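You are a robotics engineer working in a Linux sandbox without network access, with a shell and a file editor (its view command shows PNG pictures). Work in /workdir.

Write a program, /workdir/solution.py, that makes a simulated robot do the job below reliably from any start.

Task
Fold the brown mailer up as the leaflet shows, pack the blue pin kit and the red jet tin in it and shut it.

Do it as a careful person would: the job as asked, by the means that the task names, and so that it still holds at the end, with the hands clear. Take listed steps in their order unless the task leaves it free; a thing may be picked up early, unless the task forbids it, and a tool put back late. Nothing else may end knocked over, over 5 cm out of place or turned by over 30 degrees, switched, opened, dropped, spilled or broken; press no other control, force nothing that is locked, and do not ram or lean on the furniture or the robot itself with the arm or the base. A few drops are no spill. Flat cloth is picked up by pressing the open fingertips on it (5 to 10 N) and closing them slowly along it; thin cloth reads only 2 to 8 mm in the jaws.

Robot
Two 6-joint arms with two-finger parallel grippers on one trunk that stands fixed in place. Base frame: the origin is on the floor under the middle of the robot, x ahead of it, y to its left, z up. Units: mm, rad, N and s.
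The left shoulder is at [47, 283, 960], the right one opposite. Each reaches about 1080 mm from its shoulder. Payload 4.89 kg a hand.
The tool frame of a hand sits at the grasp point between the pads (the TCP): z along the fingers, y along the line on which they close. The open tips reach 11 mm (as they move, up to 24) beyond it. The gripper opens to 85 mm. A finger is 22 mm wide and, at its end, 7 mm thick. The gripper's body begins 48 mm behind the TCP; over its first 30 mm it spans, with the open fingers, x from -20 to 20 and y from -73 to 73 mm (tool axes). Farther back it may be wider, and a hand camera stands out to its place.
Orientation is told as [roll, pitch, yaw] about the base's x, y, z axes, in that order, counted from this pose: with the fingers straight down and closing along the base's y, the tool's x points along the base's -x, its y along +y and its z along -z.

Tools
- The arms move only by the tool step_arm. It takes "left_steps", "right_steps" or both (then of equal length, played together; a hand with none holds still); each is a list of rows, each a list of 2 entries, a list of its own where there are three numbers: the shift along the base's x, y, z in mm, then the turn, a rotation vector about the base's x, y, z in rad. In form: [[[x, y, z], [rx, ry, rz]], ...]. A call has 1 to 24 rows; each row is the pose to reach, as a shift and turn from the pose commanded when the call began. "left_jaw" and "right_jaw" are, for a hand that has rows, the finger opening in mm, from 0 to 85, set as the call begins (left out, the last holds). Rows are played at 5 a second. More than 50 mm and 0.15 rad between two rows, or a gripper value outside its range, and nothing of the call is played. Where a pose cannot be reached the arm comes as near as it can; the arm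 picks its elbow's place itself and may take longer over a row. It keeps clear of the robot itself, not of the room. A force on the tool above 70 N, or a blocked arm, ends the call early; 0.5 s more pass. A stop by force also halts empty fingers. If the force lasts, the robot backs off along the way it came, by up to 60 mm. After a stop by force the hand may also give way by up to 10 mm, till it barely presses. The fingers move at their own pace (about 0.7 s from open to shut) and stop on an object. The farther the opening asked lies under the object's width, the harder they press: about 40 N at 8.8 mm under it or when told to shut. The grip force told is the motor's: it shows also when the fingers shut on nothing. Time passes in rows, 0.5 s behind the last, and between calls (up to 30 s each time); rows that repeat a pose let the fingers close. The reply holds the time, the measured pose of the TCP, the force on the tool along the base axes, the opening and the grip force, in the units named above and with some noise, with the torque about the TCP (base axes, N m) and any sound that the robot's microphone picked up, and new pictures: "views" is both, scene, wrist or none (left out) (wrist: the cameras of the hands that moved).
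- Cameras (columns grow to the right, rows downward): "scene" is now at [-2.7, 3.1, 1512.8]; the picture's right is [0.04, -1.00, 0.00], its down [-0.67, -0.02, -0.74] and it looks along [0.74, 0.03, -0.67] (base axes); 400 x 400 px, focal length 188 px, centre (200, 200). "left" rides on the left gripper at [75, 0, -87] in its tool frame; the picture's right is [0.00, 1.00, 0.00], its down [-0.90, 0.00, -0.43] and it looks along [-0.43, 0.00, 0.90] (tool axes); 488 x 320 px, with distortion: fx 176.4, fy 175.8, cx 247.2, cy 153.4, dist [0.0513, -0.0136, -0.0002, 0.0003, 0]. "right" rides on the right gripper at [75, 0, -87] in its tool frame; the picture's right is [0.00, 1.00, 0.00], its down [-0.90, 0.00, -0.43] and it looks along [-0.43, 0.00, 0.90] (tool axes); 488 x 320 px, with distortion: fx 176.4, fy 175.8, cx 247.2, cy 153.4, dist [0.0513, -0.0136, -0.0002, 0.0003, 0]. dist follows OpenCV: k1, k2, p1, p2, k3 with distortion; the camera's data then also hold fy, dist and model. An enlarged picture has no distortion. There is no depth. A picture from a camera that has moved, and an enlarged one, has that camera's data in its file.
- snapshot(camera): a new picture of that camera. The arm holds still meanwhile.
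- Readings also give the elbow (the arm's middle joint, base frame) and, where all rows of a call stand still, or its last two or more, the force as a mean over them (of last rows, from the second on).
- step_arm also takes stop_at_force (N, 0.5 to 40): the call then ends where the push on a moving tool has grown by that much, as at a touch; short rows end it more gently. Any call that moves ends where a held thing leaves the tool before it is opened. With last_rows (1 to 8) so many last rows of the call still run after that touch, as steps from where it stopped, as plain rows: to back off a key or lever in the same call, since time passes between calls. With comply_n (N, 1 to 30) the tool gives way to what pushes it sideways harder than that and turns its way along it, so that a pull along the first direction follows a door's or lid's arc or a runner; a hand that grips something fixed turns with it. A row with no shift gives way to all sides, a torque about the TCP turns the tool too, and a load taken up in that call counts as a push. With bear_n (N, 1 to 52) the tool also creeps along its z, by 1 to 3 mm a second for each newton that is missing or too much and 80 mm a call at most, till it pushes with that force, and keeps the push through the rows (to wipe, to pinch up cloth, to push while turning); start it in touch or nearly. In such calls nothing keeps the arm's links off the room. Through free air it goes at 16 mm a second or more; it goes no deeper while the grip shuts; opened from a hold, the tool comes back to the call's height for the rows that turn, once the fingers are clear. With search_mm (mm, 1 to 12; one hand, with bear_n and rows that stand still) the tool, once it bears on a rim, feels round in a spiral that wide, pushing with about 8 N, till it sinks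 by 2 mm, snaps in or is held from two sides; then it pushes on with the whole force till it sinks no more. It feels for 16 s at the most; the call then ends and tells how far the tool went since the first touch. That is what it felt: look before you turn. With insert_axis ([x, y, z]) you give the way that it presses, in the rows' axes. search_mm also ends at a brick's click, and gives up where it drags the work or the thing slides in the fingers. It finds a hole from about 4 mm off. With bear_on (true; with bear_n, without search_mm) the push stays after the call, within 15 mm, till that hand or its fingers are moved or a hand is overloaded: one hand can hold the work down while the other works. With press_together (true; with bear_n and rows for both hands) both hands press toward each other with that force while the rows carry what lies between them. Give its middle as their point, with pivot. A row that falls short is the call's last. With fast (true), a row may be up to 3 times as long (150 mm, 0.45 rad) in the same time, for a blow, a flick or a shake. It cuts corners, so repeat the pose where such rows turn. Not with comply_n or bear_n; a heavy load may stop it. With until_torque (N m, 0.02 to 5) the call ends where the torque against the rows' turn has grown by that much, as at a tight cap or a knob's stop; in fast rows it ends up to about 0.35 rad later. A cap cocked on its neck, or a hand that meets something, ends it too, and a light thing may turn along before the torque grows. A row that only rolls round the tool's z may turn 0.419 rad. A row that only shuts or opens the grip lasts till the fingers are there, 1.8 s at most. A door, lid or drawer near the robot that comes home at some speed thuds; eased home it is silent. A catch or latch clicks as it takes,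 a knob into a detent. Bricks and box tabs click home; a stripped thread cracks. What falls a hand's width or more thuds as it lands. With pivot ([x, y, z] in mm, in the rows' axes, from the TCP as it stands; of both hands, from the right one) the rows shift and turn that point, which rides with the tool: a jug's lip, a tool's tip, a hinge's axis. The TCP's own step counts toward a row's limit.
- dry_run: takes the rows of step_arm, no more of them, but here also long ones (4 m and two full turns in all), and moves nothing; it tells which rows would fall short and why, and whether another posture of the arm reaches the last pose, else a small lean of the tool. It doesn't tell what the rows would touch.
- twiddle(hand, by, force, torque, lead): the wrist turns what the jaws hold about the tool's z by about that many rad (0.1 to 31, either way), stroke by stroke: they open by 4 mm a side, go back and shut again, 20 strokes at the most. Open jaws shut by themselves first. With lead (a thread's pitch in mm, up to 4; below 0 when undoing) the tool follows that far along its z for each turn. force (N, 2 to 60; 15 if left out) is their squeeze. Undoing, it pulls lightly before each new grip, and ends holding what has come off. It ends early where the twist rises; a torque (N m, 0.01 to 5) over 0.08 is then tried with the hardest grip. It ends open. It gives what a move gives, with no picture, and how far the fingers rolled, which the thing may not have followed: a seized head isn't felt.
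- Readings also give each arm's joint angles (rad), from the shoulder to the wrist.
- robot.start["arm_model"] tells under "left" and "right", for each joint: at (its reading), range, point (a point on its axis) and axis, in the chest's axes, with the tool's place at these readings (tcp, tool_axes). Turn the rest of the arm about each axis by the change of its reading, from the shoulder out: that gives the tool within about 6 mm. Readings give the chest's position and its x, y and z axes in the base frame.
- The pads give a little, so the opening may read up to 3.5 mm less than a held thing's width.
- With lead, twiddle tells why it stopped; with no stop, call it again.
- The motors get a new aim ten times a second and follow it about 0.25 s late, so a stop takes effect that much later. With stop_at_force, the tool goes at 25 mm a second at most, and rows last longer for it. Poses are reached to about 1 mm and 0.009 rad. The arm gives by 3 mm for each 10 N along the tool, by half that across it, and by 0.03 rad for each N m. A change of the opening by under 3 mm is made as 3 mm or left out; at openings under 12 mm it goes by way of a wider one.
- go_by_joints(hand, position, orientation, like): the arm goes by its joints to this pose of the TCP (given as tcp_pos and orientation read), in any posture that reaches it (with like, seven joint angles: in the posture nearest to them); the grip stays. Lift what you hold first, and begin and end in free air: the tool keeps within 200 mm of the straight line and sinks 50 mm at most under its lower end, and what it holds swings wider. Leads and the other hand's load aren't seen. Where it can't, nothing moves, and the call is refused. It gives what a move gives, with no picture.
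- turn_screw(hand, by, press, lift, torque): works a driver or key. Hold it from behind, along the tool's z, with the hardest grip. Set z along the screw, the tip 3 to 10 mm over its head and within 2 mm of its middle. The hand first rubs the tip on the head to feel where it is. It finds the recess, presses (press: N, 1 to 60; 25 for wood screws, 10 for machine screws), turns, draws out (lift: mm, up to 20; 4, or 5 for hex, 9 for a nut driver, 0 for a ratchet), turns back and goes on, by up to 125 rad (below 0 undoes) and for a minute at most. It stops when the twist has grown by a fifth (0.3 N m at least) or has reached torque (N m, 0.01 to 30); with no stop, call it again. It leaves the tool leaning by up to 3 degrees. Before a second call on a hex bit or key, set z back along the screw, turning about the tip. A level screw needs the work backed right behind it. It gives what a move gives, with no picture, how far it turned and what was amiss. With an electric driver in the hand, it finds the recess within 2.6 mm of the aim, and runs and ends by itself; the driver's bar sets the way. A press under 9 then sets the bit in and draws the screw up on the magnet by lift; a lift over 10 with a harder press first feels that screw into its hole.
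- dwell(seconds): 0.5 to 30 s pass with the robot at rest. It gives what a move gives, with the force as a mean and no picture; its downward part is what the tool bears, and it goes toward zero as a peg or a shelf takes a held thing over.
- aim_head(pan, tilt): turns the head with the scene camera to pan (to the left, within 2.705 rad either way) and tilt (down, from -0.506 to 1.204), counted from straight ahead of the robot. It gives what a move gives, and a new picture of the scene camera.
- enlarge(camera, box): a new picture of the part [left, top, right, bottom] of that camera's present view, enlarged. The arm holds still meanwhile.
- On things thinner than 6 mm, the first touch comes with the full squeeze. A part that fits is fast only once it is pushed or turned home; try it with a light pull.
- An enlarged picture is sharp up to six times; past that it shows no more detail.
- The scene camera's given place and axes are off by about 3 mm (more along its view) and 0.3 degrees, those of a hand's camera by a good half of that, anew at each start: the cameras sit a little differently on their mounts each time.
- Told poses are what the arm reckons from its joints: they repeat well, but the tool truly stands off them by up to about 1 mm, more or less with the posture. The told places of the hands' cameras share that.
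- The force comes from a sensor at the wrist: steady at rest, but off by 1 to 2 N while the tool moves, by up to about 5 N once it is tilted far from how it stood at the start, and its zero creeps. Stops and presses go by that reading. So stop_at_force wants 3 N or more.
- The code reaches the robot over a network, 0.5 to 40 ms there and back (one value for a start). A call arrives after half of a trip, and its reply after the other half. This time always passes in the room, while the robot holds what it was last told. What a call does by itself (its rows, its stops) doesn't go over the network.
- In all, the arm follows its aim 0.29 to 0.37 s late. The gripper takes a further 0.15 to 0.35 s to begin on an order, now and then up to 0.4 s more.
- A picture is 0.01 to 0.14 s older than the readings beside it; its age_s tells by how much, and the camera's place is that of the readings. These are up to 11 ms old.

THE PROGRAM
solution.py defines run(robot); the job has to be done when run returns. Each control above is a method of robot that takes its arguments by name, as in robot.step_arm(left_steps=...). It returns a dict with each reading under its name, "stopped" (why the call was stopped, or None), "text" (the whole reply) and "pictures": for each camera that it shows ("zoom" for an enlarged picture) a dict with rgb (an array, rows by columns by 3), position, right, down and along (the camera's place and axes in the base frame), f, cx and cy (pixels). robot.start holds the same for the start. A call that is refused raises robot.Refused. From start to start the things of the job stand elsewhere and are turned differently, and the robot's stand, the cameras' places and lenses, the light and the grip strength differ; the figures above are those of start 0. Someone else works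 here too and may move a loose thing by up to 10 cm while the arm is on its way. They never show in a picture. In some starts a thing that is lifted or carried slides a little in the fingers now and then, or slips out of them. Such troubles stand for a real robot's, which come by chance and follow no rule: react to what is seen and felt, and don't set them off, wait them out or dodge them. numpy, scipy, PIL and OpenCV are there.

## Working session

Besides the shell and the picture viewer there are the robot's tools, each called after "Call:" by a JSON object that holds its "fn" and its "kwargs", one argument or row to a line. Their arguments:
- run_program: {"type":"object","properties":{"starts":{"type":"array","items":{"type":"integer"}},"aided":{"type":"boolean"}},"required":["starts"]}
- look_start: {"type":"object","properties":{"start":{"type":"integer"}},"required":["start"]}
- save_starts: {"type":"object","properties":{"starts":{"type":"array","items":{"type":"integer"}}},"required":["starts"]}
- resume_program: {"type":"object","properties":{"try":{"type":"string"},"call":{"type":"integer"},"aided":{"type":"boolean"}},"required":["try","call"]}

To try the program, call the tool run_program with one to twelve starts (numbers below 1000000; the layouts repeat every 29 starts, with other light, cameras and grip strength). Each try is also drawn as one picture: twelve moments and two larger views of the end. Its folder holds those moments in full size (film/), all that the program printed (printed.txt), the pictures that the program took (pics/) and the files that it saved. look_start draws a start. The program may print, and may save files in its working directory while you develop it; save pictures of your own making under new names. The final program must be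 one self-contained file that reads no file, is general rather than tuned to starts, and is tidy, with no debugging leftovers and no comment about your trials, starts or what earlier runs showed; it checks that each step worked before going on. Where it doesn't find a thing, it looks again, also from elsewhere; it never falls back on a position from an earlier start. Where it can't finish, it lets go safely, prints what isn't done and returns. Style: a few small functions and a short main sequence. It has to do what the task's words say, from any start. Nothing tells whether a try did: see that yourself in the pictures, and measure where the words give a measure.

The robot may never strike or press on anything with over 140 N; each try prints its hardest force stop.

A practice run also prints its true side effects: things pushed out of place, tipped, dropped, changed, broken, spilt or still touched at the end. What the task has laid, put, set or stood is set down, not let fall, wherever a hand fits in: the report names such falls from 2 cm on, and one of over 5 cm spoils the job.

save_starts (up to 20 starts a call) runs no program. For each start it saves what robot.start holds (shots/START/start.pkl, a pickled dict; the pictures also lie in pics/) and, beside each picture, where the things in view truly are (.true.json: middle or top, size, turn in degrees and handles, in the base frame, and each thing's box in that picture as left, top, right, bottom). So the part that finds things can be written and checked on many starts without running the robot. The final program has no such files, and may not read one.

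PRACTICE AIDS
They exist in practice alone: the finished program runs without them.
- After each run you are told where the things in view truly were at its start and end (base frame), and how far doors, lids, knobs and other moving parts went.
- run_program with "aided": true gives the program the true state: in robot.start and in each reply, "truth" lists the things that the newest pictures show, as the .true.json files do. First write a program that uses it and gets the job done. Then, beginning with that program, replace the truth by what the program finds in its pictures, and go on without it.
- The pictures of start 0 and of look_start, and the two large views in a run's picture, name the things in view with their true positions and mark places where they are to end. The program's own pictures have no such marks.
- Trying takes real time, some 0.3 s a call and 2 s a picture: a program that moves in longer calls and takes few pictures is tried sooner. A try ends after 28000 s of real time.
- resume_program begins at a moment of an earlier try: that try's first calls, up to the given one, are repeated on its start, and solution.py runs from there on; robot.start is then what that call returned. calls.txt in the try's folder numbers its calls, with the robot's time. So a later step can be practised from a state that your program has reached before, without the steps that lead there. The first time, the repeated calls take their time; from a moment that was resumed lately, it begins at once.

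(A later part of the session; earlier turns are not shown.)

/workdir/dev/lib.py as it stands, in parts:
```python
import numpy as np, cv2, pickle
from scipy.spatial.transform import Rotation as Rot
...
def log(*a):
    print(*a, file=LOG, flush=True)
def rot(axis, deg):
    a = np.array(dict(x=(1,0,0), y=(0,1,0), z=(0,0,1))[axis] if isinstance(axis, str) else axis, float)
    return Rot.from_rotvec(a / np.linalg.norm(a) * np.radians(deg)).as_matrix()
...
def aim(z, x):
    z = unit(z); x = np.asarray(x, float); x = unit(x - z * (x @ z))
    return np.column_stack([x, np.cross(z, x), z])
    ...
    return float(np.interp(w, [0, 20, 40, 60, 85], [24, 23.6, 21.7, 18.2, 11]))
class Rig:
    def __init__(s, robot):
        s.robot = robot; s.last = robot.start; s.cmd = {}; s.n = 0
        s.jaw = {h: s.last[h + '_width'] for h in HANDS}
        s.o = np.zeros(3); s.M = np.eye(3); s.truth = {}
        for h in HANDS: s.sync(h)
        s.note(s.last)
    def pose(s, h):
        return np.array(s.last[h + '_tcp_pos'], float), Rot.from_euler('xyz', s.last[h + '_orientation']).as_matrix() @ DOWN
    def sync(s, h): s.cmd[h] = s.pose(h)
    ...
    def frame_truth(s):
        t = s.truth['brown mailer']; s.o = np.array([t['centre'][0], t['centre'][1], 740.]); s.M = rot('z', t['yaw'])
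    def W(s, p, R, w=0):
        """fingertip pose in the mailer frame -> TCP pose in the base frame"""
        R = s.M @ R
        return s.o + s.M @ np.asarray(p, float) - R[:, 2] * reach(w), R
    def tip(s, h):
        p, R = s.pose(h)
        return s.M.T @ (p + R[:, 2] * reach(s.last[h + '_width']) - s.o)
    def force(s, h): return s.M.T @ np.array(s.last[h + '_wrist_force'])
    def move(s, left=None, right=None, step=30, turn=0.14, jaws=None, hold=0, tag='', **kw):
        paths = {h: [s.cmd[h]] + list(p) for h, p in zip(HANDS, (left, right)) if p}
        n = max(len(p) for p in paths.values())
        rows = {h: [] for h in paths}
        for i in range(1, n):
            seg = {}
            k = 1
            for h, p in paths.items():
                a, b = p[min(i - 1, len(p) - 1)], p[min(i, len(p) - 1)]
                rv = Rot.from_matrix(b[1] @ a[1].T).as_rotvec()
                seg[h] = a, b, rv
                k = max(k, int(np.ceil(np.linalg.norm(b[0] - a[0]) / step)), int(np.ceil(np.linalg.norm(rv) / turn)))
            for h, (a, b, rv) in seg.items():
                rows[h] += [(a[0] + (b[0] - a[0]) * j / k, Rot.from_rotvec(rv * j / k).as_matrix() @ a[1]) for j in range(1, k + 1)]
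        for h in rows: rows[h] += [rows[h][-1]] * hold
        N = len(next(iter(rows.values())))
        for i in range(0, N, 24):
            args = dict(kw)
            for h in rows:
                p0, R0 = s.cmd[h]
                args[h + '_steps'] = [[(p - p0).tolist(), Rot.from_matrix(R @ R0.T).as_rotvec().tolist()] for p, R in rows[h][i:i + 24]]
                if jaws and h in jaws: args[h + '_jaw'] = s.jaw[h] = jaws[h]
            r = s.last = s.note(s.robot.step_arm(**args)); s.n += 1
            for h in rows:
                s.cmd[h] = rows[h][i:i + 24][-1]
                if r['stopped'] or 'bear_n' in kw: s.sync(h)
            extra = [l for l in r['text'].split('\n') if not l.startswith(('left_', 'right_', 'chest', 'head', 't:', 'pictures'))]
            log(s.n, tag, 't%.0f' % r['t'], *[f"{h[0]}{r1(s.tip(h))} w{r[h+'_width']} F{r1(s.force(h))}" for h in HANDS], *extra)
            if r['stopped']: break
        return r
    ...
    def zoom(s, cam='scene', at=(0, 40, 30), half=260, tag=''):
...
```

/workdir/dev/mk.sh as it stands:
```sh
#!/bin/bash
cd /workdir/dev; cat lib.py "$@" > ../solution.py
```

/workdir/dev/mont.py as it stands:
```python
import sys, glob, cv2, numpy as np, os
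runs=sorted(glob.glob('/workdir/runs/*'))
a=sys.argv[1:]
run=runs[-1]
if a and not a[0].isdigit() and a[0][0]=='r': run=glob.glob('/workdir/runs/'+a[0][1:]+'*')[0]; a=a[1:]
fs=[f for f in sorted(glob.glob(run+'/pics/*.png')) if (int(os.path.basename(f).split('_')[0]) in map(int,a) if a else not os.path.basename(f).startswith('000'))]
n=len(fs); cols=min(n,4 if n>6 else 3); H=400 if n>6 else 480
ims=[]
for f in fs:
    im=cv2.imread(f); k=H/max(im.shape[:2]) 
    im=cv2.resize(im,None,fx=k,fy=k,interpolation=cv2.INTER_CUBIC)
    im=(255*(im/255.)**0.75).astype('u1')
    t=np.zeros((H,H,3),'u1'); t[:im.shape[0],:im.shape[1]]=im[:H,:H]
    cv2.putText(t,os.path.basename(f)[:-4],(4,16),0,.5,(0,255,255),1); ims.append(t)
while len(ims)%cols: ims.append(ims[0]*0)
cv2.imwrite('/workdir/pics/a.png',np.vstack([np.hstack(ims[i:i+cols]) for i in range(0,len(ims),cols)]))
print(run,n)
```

View /workdir/pics/a.png

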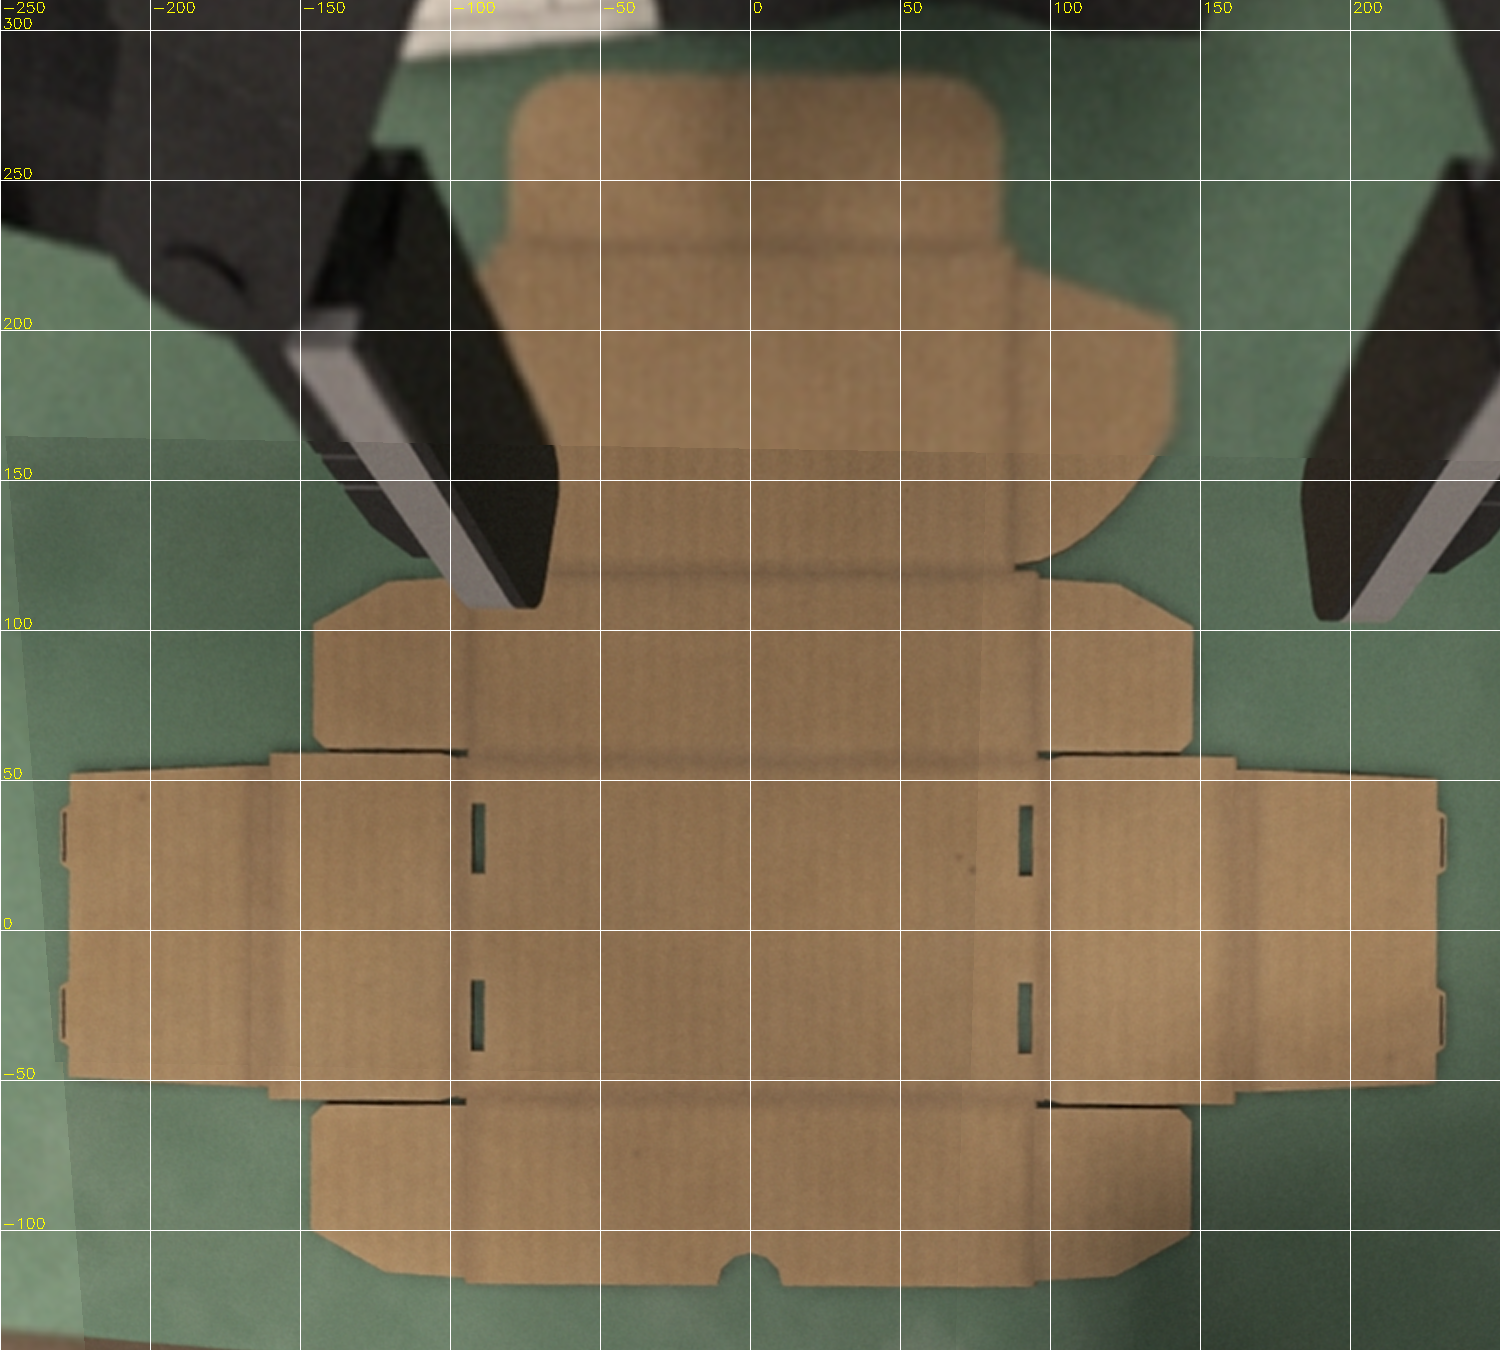

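```bash
cd /workdir; cat >> dev/lib.py <<'EOF'
def tool(lean=(0, 0), cam=(0, -1)):
    """lean: degrees by which the body leans toward +u, +v; cam: side of the camera"""
    a = np.hypot(*lean)
    R = aim((0, 0, -1), (cam[0], cam[1], 0))
    return R if a == 0 else rot((-lean[1], lean[0], 0), a) @ R
def low(R, w=0):
    """how far the lowest corner of the fingertips lies under their middle"""
    return 11 * abs(R[2, 0]) + (7 + w / 2) * abs(R[2, 1])
EOF
cat > dev/e2.py <<'EOF'
def run(robot):
    g = Rig(robot); g.frame_truth(); W = g.W
    RL = tool((-25, 0)); RR = tool((0, 0))
    g.move(left=[W((-50, 35, 120), RL), W((-50, 35, 20), RL)], right=[W((45, -140, 120), RR), W((45, -140, 12), RR)], jaws={'left': 0, 'right': 0}, step=40, hold=2)
    g.move(right=[W((45, -140, -6), RR)], step=2, stop_at_force=3, tag='table')
    z0 = g.tip('right')[2]
    g.move(right=[W((45, -140, z0 + 3), RR)], hold=3)
    g.move(left=[W((-50, 35, -6), RL)], step=2, stop_at_force=4, tag='pin')
    p = g.tip('left')
    g.move(left=[W(p + (0, 0, -2.5), RL)], hold=3)
    g.zoom()
    for z in (1.5, 1, 0.5):
        g.move(right=[W((45, -134, z0 + z), RR)], hold=3, tag='z')
    g.move(right=[W((45, -134, z0 + 1), RR)], hold=1)
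    for v in (-131, -130, -129, -128):
        g.move(right=[W((45, v, z0 + 1), RR)], hold=3, tag='push')
    def at(a, r=60.5):
        a = np.radians(a); return W((45, -56.5 - 11 - r * np.cos(a), z0 + 1 + r * np.sin(a)), RR)
    g.move(right=[at(a) for a in (3, 6, 9, 12, 15)], hold=3); g.zoom()
    g.move(right=[at(a) for a in (20, 25, 30)], hold=3); g.zoom()
    g.move(right=[W((45, -105, 25), RR), W((45, -85, 25), RR), W((45, -70, 35), RR)], step=8, hold=3); g.zoom()
    g.move(right=[W((45, -130, 35), RR)], step=8, hold=3); g.zoom()
    robot.dwell(seconds=10); g.zoom()
EOF
dev/mk.sh e2.py; cat > dev/show.sh <<'EOF'
#!/bin/bash
cd /workdir; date; python3 dev/mont.py "$@"; sed -E 's/(left|right) joints allow[^]]*\]//g' $(ls -d runs/* | tail -1)/log.txt | cut -c1-260
EOF
chmod +x dev/show.sh
```

```text
(no output)
```

Call:
{"fn": "run_program", "kwargs": {
  "starts": [2],
  "aided": true
}}

```text
start 2: the program ran to its end; ended at 43 s after 24 calls; force stops 0; side effects: spares box is still touched; picture: runs/006_start2/film.png
truly, at the start (base frame, mm): brown mailer middle [708.0, 0.0, 741.0], turned -85.0 degrees; blue pin kit middle [789.0, 340.0, 749.0], turned -41.0 degrees; brown mailer inside top [712.0, 0.0, 743.0], turned -85.0 degrees; red jet tin middle [772.0, -315.0, 749.0], turned 118.0 degrees; brown mailer left inner wall middle [692.0, 199.0, 741.0], turned to 0.0 degrees (shut 90.0, open 0.0); brown mailer left wall top middle [695.0, 164.0, 741.0], turned to 0.0 degrees (shut 90.0, open 0.0); brown mailer left outer wall middle [698.0, 130.0, 741.0], turned to -0.0 degrees (shut 90.0, open 0.0); brown mailer left front ear middle [612.0, 113.0, 741.0], turned to -0.0 degrees (shut 90.0, open 0.0); brown mailer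 left back ear middle [785.0, 127.0, 741.0], turned to 0.0 degrees (shut 90.0, open 0.0); brown mailer left lid wing middle [874.0, 124.0, 741.0], turned to 0.0 degrees (shut 90.0, open 0.0); brown mailer right front ear middle [632.0, -127.0, 741.0], turned to -0.0 degrees (shut 90.0, open 0.0); brown mailer right inner wall middle [725.0, -198.0, 741.0], turned to 0.0 degrees (shut 90.0, open 0.0); brown mailer right wall top middle [722.0, -164.0, 741.0], turned to 0.0 degrees (shut 90.0, open 0.0); brown mailer right outer wall middle [719.0, -129.0, 741.0], turned to -0.0 degrees (shut 90.0, open 0.0); brown mailer front wall middle [621.0, -7.0, 741.0], turned to 0.0 degrees (shut 90.0, open 0.0); brown mailer back wall middle [796.0, 7.0, 741.0], turned to -0.0 degrees (shut 90.0, open 0.0)
truly, at the end (base frame, mm): brown mailer middle [710.0, 0.0, 741.0], turned -85.0 degrees; blue pin kit middle [789.0, 340.0, 749.0], turned -41.0 degrees; brown mailer inside top [713.0, 0.0, 743.0], turned -85.0 degrees; red jet tin middle [772.0, -315.0, 749.0], turned 118.0 degrees; brown mailer left outer wall middle [698.0, 129.0, 741.0], turned to 0.0 degrees (shut 90.0, open 0.0); brown mailer left back ear middle [785.0, 127.0, 741.0], turned to 0.0 degrees (shut 90.0, open 0.0); brown mailer back wall middle [797.0, 8.0, 741.0], turned to 0.0 degrees (shut 90.0, open 0.0); brown mailer front wall middle [622.0, -8.0, 742.0], turned to 0.2 degrees (shut 90.0, open 0.0); brown mailer right front ear middle [634.0, -127.0, 742.0], turned to -0.0 degrees (shut 90.0, open 0.0); brown mailer left wall top middle [695.0, 164.0, 742.0], turned to -0.0 degrees (shut 90.0, open 0.0); brown mailer left front ear middle [612.0, 112.0, 742.0], turned to 0.0 degrees (shut 90.0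, open 0.0); brown mailer left inner wall middle [692.0, 198.0, 742.0], turned to -0.0 degrees (shut 90.0, open 0.0); brown mailer left lid wing middle [874.0, 125.0, 741.0], turned to 0.0 degrees (shut 90.0, open 0.0); brown mailer lid middle [883.0, 16.0, 742.0], turned to -0.0 degrees (shut 90.0, open 0.0); brown mailer right outer wall middle [721.0, -130.0, 742.0], turned to 0.0 degrees (shut 90.0, open 0.0); brown mailer right wall top middle [724.0, -164.0, 742.0], turned to -0.0 degrees (shut 90.0, open 0.0)
truly, parts that move: brown mailer left inner wall turns from 90 (shut) to 0 (open) degrees: 0 at the start, 0 to 0 on the way, -0 at the end; brown mailer left wall top turns from 90 (shut) to 0 (open) degrees: 0 at the start, 0 to 0 on the way, -0 at the end; brown mailer left outer wall turns from 90 (shut) to 0 (open) degrees: -0 at the start, -0 to -0 on the way, 0 at the end; brown mailer left front ear turns from 90 (shut) to 0 (open) degrees: -0 at the start, -0 to -0 on the way, 0 at the end; brown mailer left back ear turns from 90 (shut) to 0 (open) degrees: 0 at the start, 0 to 0 on the way, 0 at the end; brown mailer left lid wing turns from 90 (shut) to 0 (open) degrees: 0 at the start, 0 to 0 on the way, 0 at the end; brown mailer right front ear turns from 90 (shut) to 0 (open) degrees: -0 at the start, -0 to -0 on the way, -0 at the end; brown mailer right inner wall turns from 90 (shut) to 0 (open) degrees: 0 at the start, 0 to 0 on the way, 0 at the end
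```

```bash
/workdir/dev/show.sh
```

```text
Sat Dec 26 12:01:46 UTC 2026
/workdir/runs/006_start2 6
1  t3 l[-50.6, 35.4, 19.7] w0.0 F[0.4, -0.2, 1.5] r[45.3, -140.1, 12.4] w0.0 F[0.3, 0.2, 0.3]  
2 table t6 l[-50.6, 35.4, 19.8] w0.0 F[0.5, -0.3, 1.2] r[44.9, -140.0, 0.4] w0.0 F[-0.1, 1.2, 0.6]  stopped in row 8 (right hand): the force on the tool changed by as much as was asked; the commanded pose now lies on the row's line, as far along as the tool go
3  t7 l[-50.5, 35.3, 19.8] w0.0 F[0.4, -0.6, 1.1] r[45.1, -140.2, 3.5] w0.0 F[0.2, 0.9, 0.3] 
4 pin t10 l[-50.6, 35.3, 4.1] w0.0 F[0.2, -0.1, 2.2] r[45.2, -140.2, 3.5] w0.0 F[0.1, 1.0, 0.2]  stopped in row 11 (left hand): the force on the tool changed by as much as was asked; the commanded pose now lies on the row's line, as far along as the tool got
5  t11 l[-50.6, 35.3, 3.6] w0.0 F[-0.4, -2.0, 6.8] r[45.1, -140.3, 3.6] w0.0 F[0.2, 1.0, 0.3] 
6 PIC  bw=0 fw=0 lbe=0 lfe=0 liw=-0 llw=0 low=0 lwt=-0 l=-0 rfe=-0 row=0 rwt=-0 ([0.0, 0.0, 1.0], -85.0, 0)
7 z t12 l[-50.6, 35.3, 3.6] w0.0 F[-0.3, -1.8, 6.7] r[45.4, -134.0, 2.3] w0.0 F[-0.4, 0.4, 0.5] 
8 z t14 l[-50.6, 35.3, 3.6] w0.0 F[-0.5, -1.9, 6.8] r[45.6, -134.3, 1.2] w0.0 F[-0.4, 0.5, 0.5] 
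9 z t16 l[-50.6, 35.3, 3.6] w0.0 F[-0.5, -2.1, 6.9] r[45.6, -134.3, 1.3] w0.0 F[-0.3, 0.3, 0.4] 
10  t16 l[-50.6, 35.3, 3.6] w0.0 F[-0.3, -2.1, 6.9] r[45.6, -134.3, 1.3] w0.0 F[-0.3, 0.2, 0.5] 
11 push t18 l[-50.6, 35.3, 3.6] w0.0 F[-0.5, -2.0, 6.8] r[45.7, -131.3, 1.1] w0.0 F[0.1, 0.3, 0.8] 
12 push t20 l[-50.6, 35.3, 3.6] w0.0 F[-0.4, -2.0, 6.7] r[44.9, -130.6, 1.5] w0.0 F[0.6, 0.7, 0.4] 
13 push t21 l[-50.6, 35.3, 3.6] w0.0 F[-0.4, -1.9, 6.8] r[45.0, -129.2, 1.6] w0.0 F[0.1, 0.4, 0.2] 
14 push t22 l[-50.7, 35.7, 3.6] w0.0 F[-0.5, -1.0, 6.5] r[45.1, -128.3, 1.8] w0.0 F[0.4, -1.1, 0.4] 
15  t25 l[-50.7, 35.8, 3.6] w0.0 F[-0.5, -0.8, 6.6] r[45.1, -126.0, 17.2] w0.0 F[0.0, 0.3, 0.0] 
16 PIC  bw=0 fw=0 lbe=0 lfe=0 liw=-0 llw=0 low=0 lwt=-0 l=-0 rfe=-0 row=0 rwt=-0 ([0.2, 2.0, 1.0], -85.0, 0)
17  t26 l[-50.7, 35.8, 3.6] w0.0 F[-0.7, -0.5, 6.8] r[45.4, -119.8, 32.1] w0.0 F[0.8, 0.1, 0.2] 
18 PIC  bw=0 fw=0 lbe=0 lfe=0 liw=-0 llw=0 low=0 lwt=-0 l=-0 rfe=-0 row=0 rwt=-0 ([0.2, 2.0, 1.0], -85.0, 0)
19  t30 l[-50.7, 35.8, 3.6] w0.0 F[-0.3, -0.8, 6.6] r[44.9, -69.8, 34.9] w0.0 F[0.2, 0.6, -0.1] 
20 PIC  bw=0 fw=0 lbe=0 lfe=0 liw=-0 llw=0 low=0 lwt=-0 l=-0 rfe=-0 row=0 rwt=-0 ([0.2, 2.0, 1.0], -85.0, 0)
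21  t32 l[-50.7, 35.8, 3.6] w0.0 F[-0.6, -0.4, 6.7] r[45.1, -130.1, 35.0] w0.0 F[0.4, 0.7, -0.3] 
22 PIC  bw=0 fw=0 lbe=0 lfe=0 liw=-0 llw=0 low=0 lwt=-0 l=-0 rfe=-0 row=0 rwt=-0 ([0.2, 2.0, 1.0], -85.0, 0)
23 PIC  bw=0 fw=0 lbe=0 lfe=0 liw=-0 llw=0 low=0 lwt=-0 l=-0 rfe=-0 row=0 rwt=-0 ([0.2, 2.0, 1.0], -85.0, 0)
```

View /workdir/pics/a.png

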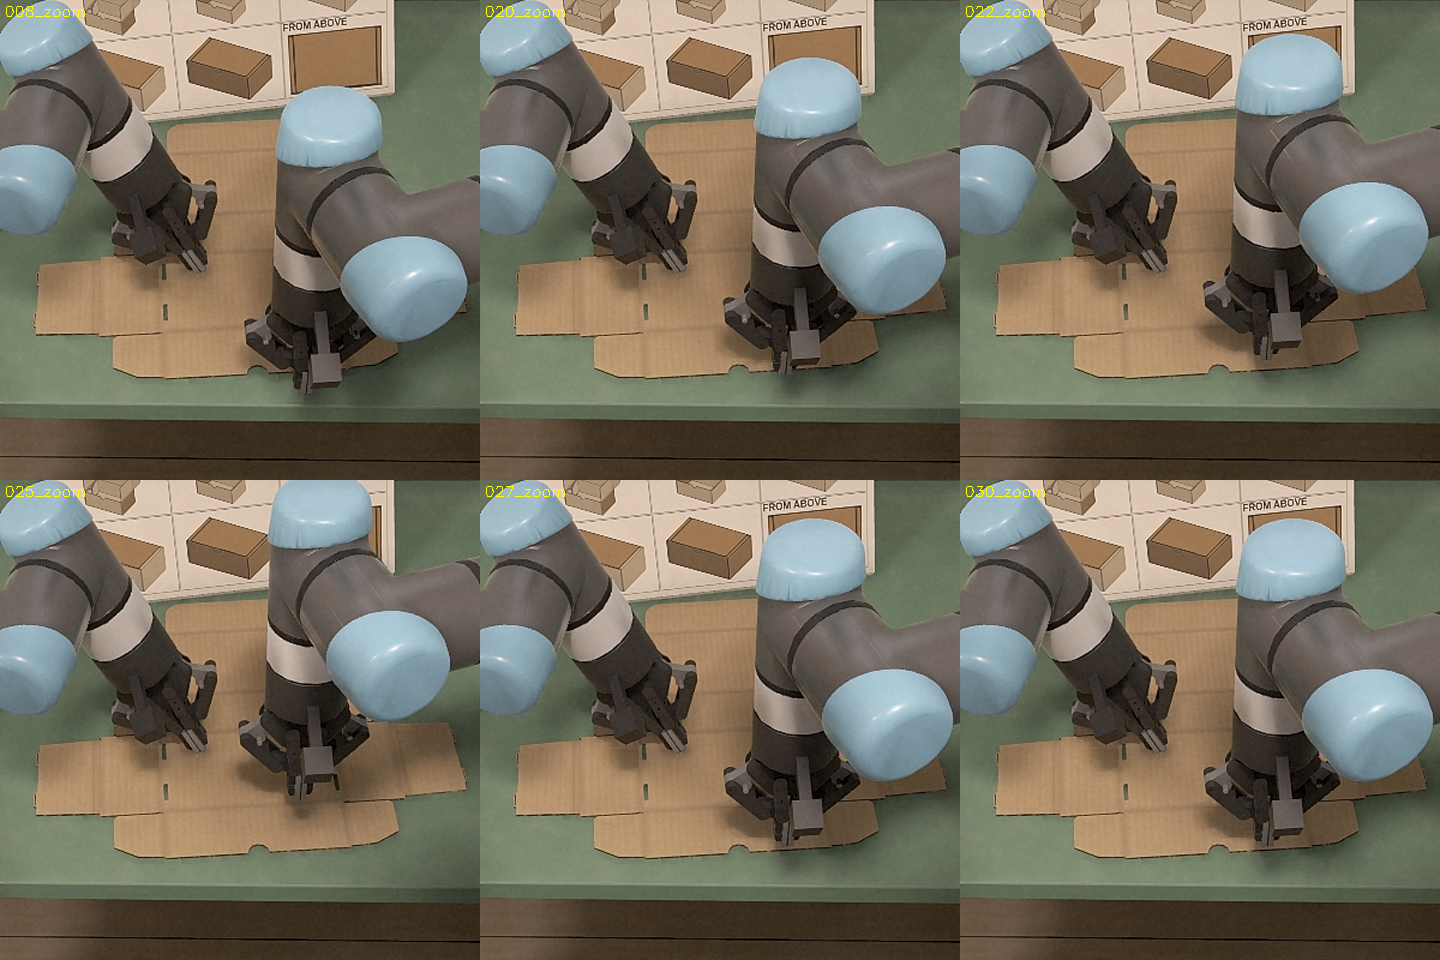

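```bash
cd /workdir; python3 - <<'EOF'
s=open('dev/lib.py').read()
s=s.replace("""                s.cmd[h] = rows[h][i:i + 24][-1]
                if r['stopped'] or 'bear_n' in kw: s.sync(h)
""","""                line = [s.cmd[h]] + rows[h][i:i + 24]
                s.cmd[h] = line[-1]
                if 'bear_n' in kw: s.sync(h)
                elif r['stopped']: s.cmd[h] = nearest(line, s.pose(h)[0])
""")
s=s.replace("class Rig:","""def nearest(line, p):
    best = None
    for (a, Ra), (b, Rb) in zip(line, line[1:]):
        t = np.clip((p - a) @ (b - a) / max((b - a) @ (b - a), 1e-9), 0, 1)
        q = a + t * (b - a)
        if best is None or np.linalg.norm(q - p) < best[0]:
            best = np.linalg.norm(q - p), q, Rot.from_rotvec(t * Rot.from_matrix(Rb @ Ra.T).as_rotvec()).as_matrix() @ Ra
    return best[1:]
class Rig:""")
s=s.replace("""    def force(s, h)""","""    def by(s, h, d): return s.cmd[h][0] + s.M @ np.array(d, float), s.cmd[h][1]
    def force(s, h)""")
s=s.replace("""            log(s.n, tag,""","""            extra = [re.sub(r'(left|right) joints allow[^]]*\\]|the force on the tool changed.*', '', l) for l in extra]
            log(s.n, tag,""").replace("import numpy as np, cv2, pickle","import numpy as np, cv2, pickle, re")
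open('dev/lib.py','w').write(s)
EOF
cat > dev/e2.py <<'EOF'
def run(robot):
    g = Rig(robot); g.frame_truth(); W = g.W
    RL = tool((0, 0)); RR = tool((25, 0), )
    RL = rot('y', -25) @ tool(cam=(-1, 0))
    g.move(left=[W((-10, 15, 120), RL, 50), W((-10, 15, 20), RL, 50)], right=[W((45, -140, 120), RR), W((45, -140, 12), RR)], jaws={'left': 50, 'right': 0}, step=40, hold=2)
    g.move(right=[W((45, -140, -6), RR)], step=2, stop_at_force=3, tag='table')
    z0 = g.tip('right')[2]
    g.move(right=[W((45, -140, z0 + 1), RR)], hold=3)
    g.move(left=[g.by('left', (0, 0, -25))], step=2, stop_at_force=4, tag='pin')
    g.move(left=[g.by('left', (0, 0, -6))], hold=3)
    g.zoom()
    for v in (-131, -129, -128, -127, -126, -125):
        g.move(right=[W((45, v, z0 + 1), RR)], hold=3, tag='push')
    def at(a, r=57.5):
        a = np.radians(a); return W((45, -56.5 - 11 - r * np.cos(a), z0 + 1 + r * np.sin(a)), RR)
    g.move(right=[at(a) for a in (2, 4, 6)], hold=3); g.zoom()
    g.move(right=[at(a) for a in (9, 12, 15)], hold=3); g.zoom()
    g.move(right=[at(a) for a in (20, 25, 30)], hold=3); g.zoom()
    g.move(right=[W((45, -105, 25), RR), W((45, -85, 25), RR), W((45, -70, 35), RR)], step=8, hold=3); g.zoom()
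    g.move(right=[W((45, -130, 35), RR)], step=8, hold=3); g.zoom()
    robot.dwell(seconds=10); g.zoom()
EOF
dev/mk.sh e2.py
```

```text
(no output)
```

Call:
{"fn": "run_program", "kwargs": {
  "starts": [2],
  "aided": true
}}

```text
start 2: the program ran to its end; ended at 42 s after 24 calls; force stops 0; side effects: spares box is still touched; picture: runs/007_start2/film.png
truly, at the start (base frame, mm): brown mailer middle [708.0, 0.0, 741.0], turned -85.0 degrees; blue pin kit middle [789.0, 340.0, 749.0], turned -41.0 degrees; brown mailer inside top [712.0, 0.0, 743.0], turned -85.0 degrees; red jet tin middle [772.0, -315.0, 749.0], turned 118.0 degrees; brown mailer left inner wall middle [692.0, 199.0, 741.0], turned to 0.0 degrees (shut 90.0, open 0.0); brown mailer left wall top middle [695.0, 164.0, 741.0], turned to 0.0 degrees (shut 90.0, open 0.0); brown mailer left outer wall middle [698.0, 130.0, 741.0], turned to -0.0 degrees (shut 90.0, open 0.0); brown mailer left front ear middle [612.0, 113.0, 741.0], turned to -0.0 degrees (shut 90.0, open 0.0); brown mailer left back ear middle [785.0, 127.0, 741.0], turned to 0.0 degrees (shut 90.0, open 0.0); brown mailer left lid wing middle [874.0, 124.0, 741.0], turned to 0.0 degrees (shut 90.0, open 0.0); brown mailer right front ear middle [632.0, -127.0, 741.0], turned to -0.0 degrees (shut 90.0, open 0.0); brown mailer right inner wall middle [725.0, -198.0, 741.0], turned to 0.0 degrees (shut 90.0, open 0.0); brown mailer right wall top middle [722.0, -164.0, 741.0], turned to 0.0 degrees (shut 90.0, open 0.0); brown mailer right outer wall middle [719.0, -129.0, 741.0], turned to -0.0 degrees (shut 90.0, open 0.0); brown mailer front wall middle [621.0, -7.0, 741.0], turned to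 0.0 degrees (shut 90.0, open 0.0); brown mailer back wall middle [796.0, 7.0, 741.0], turned to -0.0 degrees (shut 90.0, open 0.0)
truly, at the end (base frame, mm): brown mailer middle [711.0, 0.0, 741.0], turned -84.0 degrees; blue pin kit middle [789.0, 340.0, 749.0], turned -41.0 degrees; brown mailer inside top [715.0, 1.0, 743.0], turned -84.0 degrees; brown mailer back wall middle [799.0, 9.0, 741.0], turned to 0.0 degrees (shut 90.0, open 0.0); brown mailer front wall middle [623.0, -8.0, 742.0], turned to 0.3 degrees (shut 90.0, open 0.0); brown mailer right front ear middle [636.0, -128.0, 742.0], turned to -0.0 degrees (shut 90.0, open 0.0); brown mailer left outer wall middle [698.0, 130.0, 742.0], turned to 0.0 degrees (shut 90.0, open 0.0); brown mailer left back ear middle [785.0, 128.0, 742.0], turned to 0.0 degrees (shut 90.0, open 0.0); brown mailer left front ear middle [613.0, 111.0, 742.0], turned to 0.0 degrees (shut 90.0, open 0.0); brown mailer left wall top middle [695.0, 164.0, 742.0], turned to -0.0 degrees (shut 90.0, open 0.0); brown mailer right outer wall middle [723.0, -129.0, 741.0], turned to 0.0 degrees (shut 90.0, open 0.0); brown mailer right back ear middle [809.0, -111.0, 742.0], turned to 0.0 degrees (shut 90.0, open 0.0); brown mailer lid middle [884.0, 17.0, 742.0], turned to -0.0 degrees (shut 90.0, open 0.0); brown mailer right wall top middle [727.0, -164.0, 742.0], turned to -0.0 degrees (shut 90.0, open 0.0); brown mailer left inner wall middle [692.0, 198.0, 742.0], turned to -0.0 degrees (shut 90.0, open 0.0); brown mailer left lid wing middle [874.0, 127.0, 742.0], turned to 0.0 degrees (shut 90.0, open 0.0)
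truly, parts that move: brown mailer left inner wall turns from 90 (shut) to 0 (open) degrees: 0 at the start, 0 to 0 on the way, -0 at the end; brown mailer left wall top turns from 90 (shut) to 0 (open) degrees: 0 at the start, 0 to 0 on the way, -0 at the end; brown mailer left outer wall turns from 90 (shut) to 0 (open) degrees: -0 at the start, -0 to -0 on the way, 0 at the end; brown mailer left front ear turns from 90 (shut) to 0 (open) degrees: -0 at the start, -0 to -0 on the way, 0 at the end; brown mailer left back ear turns from 90 (shut) to 0 (open) degrees: 0 at the start, 0 to 0 on the way, 0 at the end; brown mailer left lid wing turns from 90 (shut) to 0 (open) degrees: 0 at the start, 0 to 0 on the way, 0 at the end; brown mailer right front ear turns from 90 (shut) to 0 (open) degrees: -0 at the start, -0 to -0 on the way, -0 at the end; brown mailer right inner wall turns from 90 (shut) to 0 (open) degrees: 0 at the start, 0 to 0 on the way, -0 at the end
```

```bash
/workdir/dev/show.sh
```

```text
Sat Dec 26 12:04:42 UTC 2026
/workdir/runs/007_start2 7
1  t4 l[-10.2, 15.3, 20.0] w50.4 F[-0.7, -0.7, 1.5] r[45.4, -140.3, 12.3] w0.0 F[0.5, -0.2, 0.5]  
2 table t6 l[-10.3, 15.2, 20.1] w50.4 F[-0.7, -1.1, 1.6] r[44.8, -140.2, 2.1] w0.0 F[0.5, 0.2, 1.6]  stopped in row 7 (right hand): 
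3  t7 l[-10.2, 15.2, 20.1] w50.4 F[-0.7, -0.9, 1.4] r[44.7, -140.2, 3.1] w0.0 F[0.8, 0.0, 0.6] 
4 pin t10 l[-10.2, 15.2, 8.1] w50.4 F[-0.3, -0.9, 2.3] r[44.7, -140.2, 3.0] w0.0 F[0.6, -0.1, 0.6]  stopped in row 9 (left hand): 
5  t11 l[-10.2, 15.4, 7.7] w51.2 F[-0.4, -2.8, 12.8] r[44.7, -140.4, 3.2] w0.0 F[0.7, -0.3, 0.7] 
6 PIC  bw=0 fw=0 lbe=0 lfe=0 liw=-0 low=0 lwt=-0 l=-0 rbe=0 rfe=0 row=0 rwt=-0 ([0.0, 0.0, 1.0], -85.0, 0)
7 push t13 l[-10.2, 15.4, 7.7] w51.2 F[-0.6, -2.7, 12.8] r[44.4, -131.4, 3.5] w0.0 F[0.5, -0.4, 0.9] 
8 push t14 l[-10.2, 15.4, 7.7] w51.2 F[-0.9, -2.7, 12.9] r[44.5, -129.4, 2.8] w0.0 F[0.4, -0.6, 0.8] 
9 push t16 l[-10.2, 15.5, 7.7] w51.2 F[-0.6, -2.2, 12.7] r[44.5, -129.0, 3.0] w0.0 F[0.7, -3.5, 0.7] 
10 push t17 l[-10.1, 15.8, 7.7] w50.8 F[-0.3, -1.0, 12.4] r[44.5, -128.3, 3.1] w0.0 F[0.5, -4.5, 0.9] 
11 push t18 l[-10.3, 16.0, 7.7] w50.8 F[-0.7, -1.2, 12.3] r[44.4, -127.2, 3.3] w0.0 F[0.2, -4.7, 1.0] 
12 push t20 l[-10.3, 16.2, 7.7] w51.2 F[-0.9, -0.1, 11.6] r[44.5, -126.1, 3.3] w0.0 F[0.9, -4.9, 0.8] 
13  t22 l[-10.3, 16.3, 7.7] w51.2 F[-0.7, -0.2, 11.7] r[44.7, -126.0, 8.4] w0.0 F[0.5, -3.2, -0.6] 
14 PIC  bw=0 fw=4 lbe=0 lfe=0 liw=-0 low=0 lwt=-0 l=0 rbe=0 rfe=0 row=0 rwt=-0 ([0.3, 3.0, 1.0], -84.0, 0)
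15  t24 l[-10.3, 16.3, 7.7] w51.2 F[-0.7, -0.2, 12.0] r[44.6, -123.2, 18.0] w0.0 F[0.7, -0.4, 0.8] 
16 PIC  bw=0 fw=0 lbe=0 lfe=0 liw=-0 low=0 lwt=-0 l=0 rbe=0 rfe=0 row=0 rwt=-0 ([0.3, 3.0, 1.0], -84.0, 0)
17  t26 l[-10.3, 16.3, 7.7] w51.2 F[-0.4, -0.2, 12.0] r[44.2, -117.7, 31.7] w0.0 F[0.8, -0.5, -0.1] 
18 PIC  bw=0 fw=0 lbe=0 lfe=0 liw=-0 low=0 lwt=-0 l=0 rbe=0 rfe=0 row=0 rwt=-0 ([0.3, 3.0, 1.0], -84.0, 0)
19  t28 l[-10.3, 16.3, 7.7] w51.2 F[-0.7, -0.4, 12.2] r[44.6, -70.6, 35.5] w0.0 F[0.7, -0.9, 0.5] 
20 PIC  bw=0 fw=0 lbe=0 lfe=0 low=0 lwt=-0 l=0 rbe=0 rfe=0 riw=-0 row=0 rwt=-0 ([0.3, 3.0, 1.0], -84.0, 0)
21  t31 l[-10.3, 16.2, 7.7] w51.2 F[-0.5, -0.2, 12.0] r[44.5, -130.1, 35.9] w0.0 F[0.5, -0.1, 0.7] 
22 PIC  bw=0 fw=0 lbe=0 lfe=0 liw=-0 low=0 lwt=-0 l=-0 rbe=0 rfe=0 row=0 rwt=-0 ([0.3, 3.0, 1.0], -84.0, 0)
23 PIC  bw=0 fw=0 lbe=0 lfe=0 liw=-0 low=0 lwt=-0 l=-0 rbe=0 rfe=-0 row=0 rwt=-0 ([0.3, 3.0, 1.0], -84.0, 0)
```

View /workdir/pics/a.png

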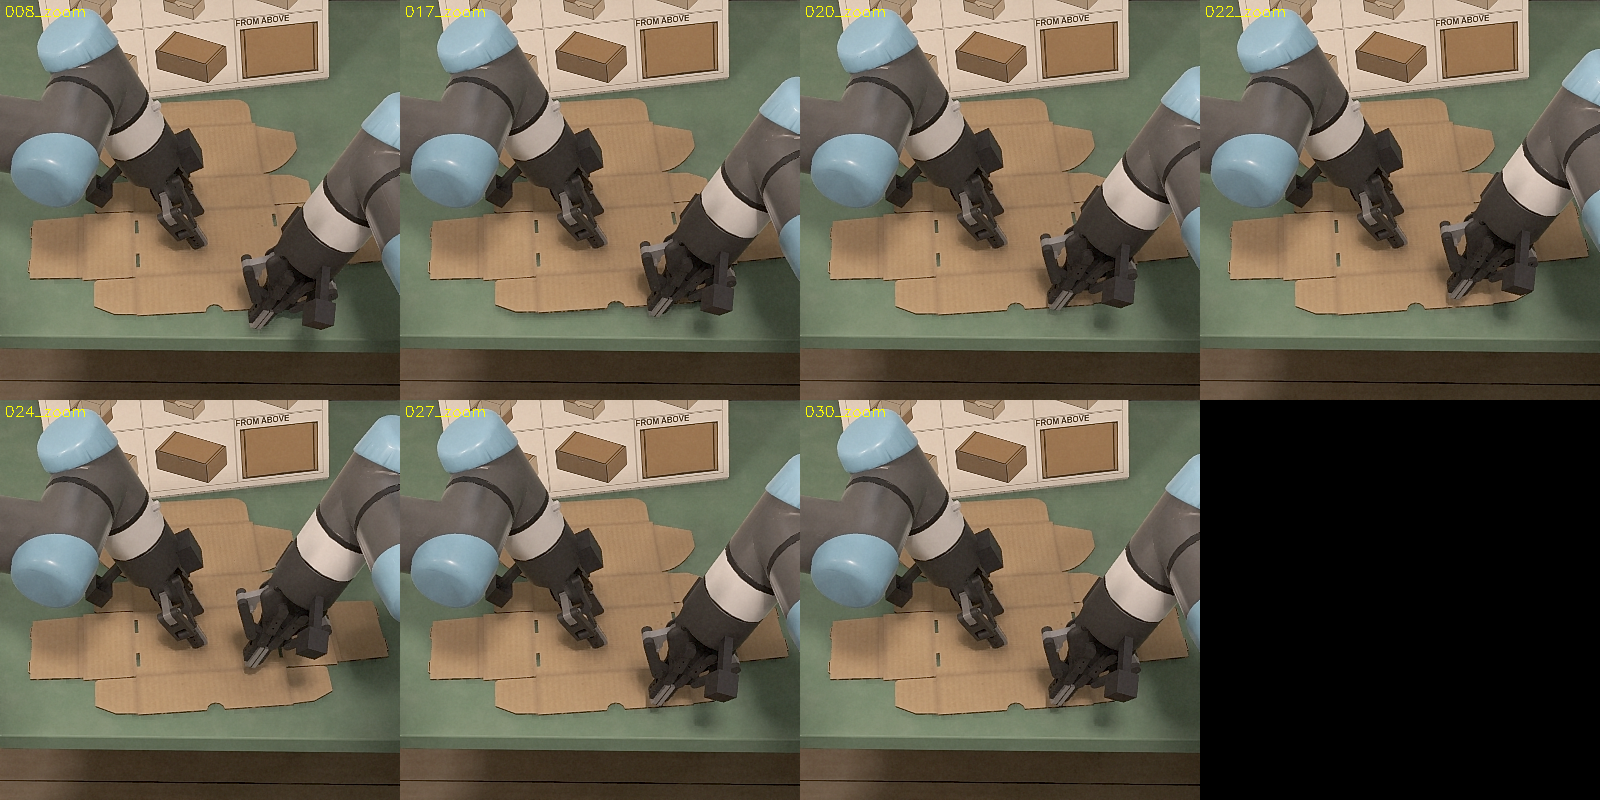

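```bash
cd /workdir; cat > dev/e2.py <<'EOF'
def run(robot):
    g = Rig(robot); g.frame_truth(); W = g.W
    RR = tool((0, 0))
    RL = rot('y', -35) @ tool(cam=(-1, 0))
    U = 30
    g.move(left=[W((U, 40, 120), RL, 0), W((U, 40, 20), RL, 0)], right=[W((U, -140, 120), RR), W((U, -140, 12), RR)], jaws={'left': 0, 'right': 0}, step=40, hold=2)
    g.move(right=[W((U, -140, -6), RR)], step=2, stop_at_force=4, tag='table')
    z0 = g.tip('right')[2]
    g.move(right=[W((U, -140, z0 + 0.5), RR)], hold=2)
    g.move(left=[g.by('left', (0, 0, -25))], step=2, stop_at_force=4, tag='pin')
    g.move(left=[g.by('left', (0, 0, -8))], hold=2)
    g.zoom()
    g.move(right=[W((U, -131, z0 + 0.5), RR)], hold=1, tag='push')
    g.move(right=[W((U, -125.5, z0 + 0.5), RR)], step=2, hold=2, tag='push')
    g.move(right=[W((U, -124, 8), RR), W((U, -120, 15), RR), W((U, -110, 22), RR)], step=4, hold=2); g.zoom()
    RP = tool((20, -15))
    for v in (-95, -69, -50):
        g.move(right=[W((U, v, 35), RP)], step=8, hold=3); g.zoom()
        g.move(right=[W((U, -135, 35), RP)], step=12, hold=3); g.zoom()
        g.move(right=[W((U, -135, 8), RP), W((U, -115, 8), RP)], step=12)
    robot.dwell(seconds=10); g.zoom()
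EOF
dev/mk.sh e2.py
```

```text
(no output)
```

Call:
{"fn": "run_program", "kwargs": {
  "starts": [2],
  "aided": true
}}

```text
start 2: the program ran to its end; ended at 47 s after 27 calls; force stops 0; side effects: spares box is still touched; picture: runs/008_start2/film.png
truly, at the start (base frame, mm): brown mailer middle [708.0, 0.0, 741.0], turned -85.0 degrees; blue pin kit middle [789.0, 340.0, 749.0], turned -41.0 degrees; brown mailer inside top [712.0, 0.0, 743.0], turned -85.0 degrees; red jet tin middle [772.0, -315.0, 749.0], turned 118.0 degrees; brown mailer left inner wall middle [692.0, 199.0, 741.0], turned to 0.0 degrees (shut 90.0, open 0.0); brown mailer left wall top middle [695.0, 164.0, 741.0], turned to 0.0 degrees (shut 90.0, open 0.0); brown mailer left outer wall middle [698.0, 130.0, 741.0], turned to -0.0 degrees (shut 90.0, open 0.0); brown mailer left front ear middle [612.0, 113.0, 741.0], turned to -0.0 degrees (shut 90.0, open 0.0); brown mailer left back ear middle [785.0, 127.0, 741.0], turned to 0.0 degrees (shut 90.0, open 0.0); brown mailer left lid wing middle [874.0, 124.0, 741.0], turned to 0.0 degrees (shut 90.0, open 0.0); brown mailer right front ear middle [632.0, -127.0, 741.0], turned to -0.0 degrees (shut 90.0, open 0.0); brown mailer right inner wall middle [725.0, -198.0, 741.0], turned to 0.0 degrees (shut 90.0, open 0.0); brown mailer right wall top middle [722.0, -164.0, 741.0], turned to 0.0 degrees (shut 90.0, open 0.0); brown mailer right outer wall middle [719.0, -129.0, 741.0], turned to -0.0 degrees (shut 90.0, open 0.0); brown mailer front wall middle [621.0, -7.0, 741.0], turned to 0.0 degrees (shut 90.0, open 0.0); brown mailer back wall middle [796.0, 7.0, 741.0], turned to -0.0 degrees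 (shut 90.0, open 0.0)
truly, at the end (base frame, mm): brown mailer middle [714.0, 1.0, 741.0], turned -85.0 degrees; blue pin kit middle [789.0, 340.0, 749.0], turned -41.0 degrees; brown mailer inside top [718.0, 1.0, 743.0], turned -85.0 degrees; red jet tin middle [772.0, -315.0, 749.0], turned 118.0 degrees; brown mailer back wall middle [802.0, 8.0, 742.0], turned to 0.0 degrees (shut 90.0, open 0.0); brown mailer front wall middle [626.0, -7.0, 742.0], turned to -0.0 degrees (shut 90.0, open 0.0); brown mailer right front ear middle [637.0, -126.0, 741.0], turned to 0.0 degrees (shut 90.0, open 0.0); brown mailer right back ear middle [810.0, -111.0, 742.0], turned to 0.1 degrees (shut 90.0, open 0.0); brown mailer right outer wall middle [725.0, -129.0, 742.0], turned to 0.2 degrees (shut 90.0, open 0.0); brown mailer lid middle [888.0, 15.0, 742.0], turned to -0.1 degrees (shut 90.0, open 0.0); brown mailer left back ear middle [790.0, 128.0, 742.0], turned to 0.0 degrees (shut 90.0, open 0.0); brown mailer left outer wall middle [703.0, 130.0, 742.0], turned to 0.1 degrees (shut 90.0, open 0.0); brown mailer right wall top middle [728.0, -164.0, 742.0], turned to -0.0 degrees (shut 90.0, open 0.0); brown mailer left front ear middle [617.0, 113.0, 742.0], turned to 0.0 degrees (shut 90.0, open 0.0); brown mailer right lid wing middle [897.0, -94.0, 742.0], turned to 0.0 degrees (shut 90.0, open 0.0); brown mailer left wall top middle [700.0, 165.0, 742.0], turned to -0.0 degrees (shut 90.0, open 0.0)
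truly, parts that move: brown mailer left inner wall turns from 90 (shut) to 0 (open) degrees: 0 at the start, 0 to 0 on the way, 0 at the end; brown mailer left wall top turns from 90 (shut) to 0 (open) degrees: 0 at the start, 0 to 0 on the way, -0 at the end; brown mailer left outer wall turns from 90 (shut) to 0 (open) degrees: -0 at the start, -0 to 0.1 on the way, 0.1 at the end; brown mailer left front ear turns from 90 (shut) to 0 (open) degrees: -0 at the start, -0 to -0 on the way, 0 at the end; brown mailer left back ear turns from 90 (shut) to 0 (open) degrees: 0 at the start, 0 to 0 on the way, 0 at the end; brown mailer left lid wing turns from 90 (shut) to 0 (open) degrees: 0 at the start, 0 to 0 on the way, 0 at the end; brown mailer right front ear turns from 90 (shut) to 0 (open) degrees: -0 at the start, -0 to -0 on the way, 0 at the end; brown mailer right inner wall turns from 90 (shut) to 0 (open) degrees: 0 at the start, 0 to 0 on the way, -0 at the end
```

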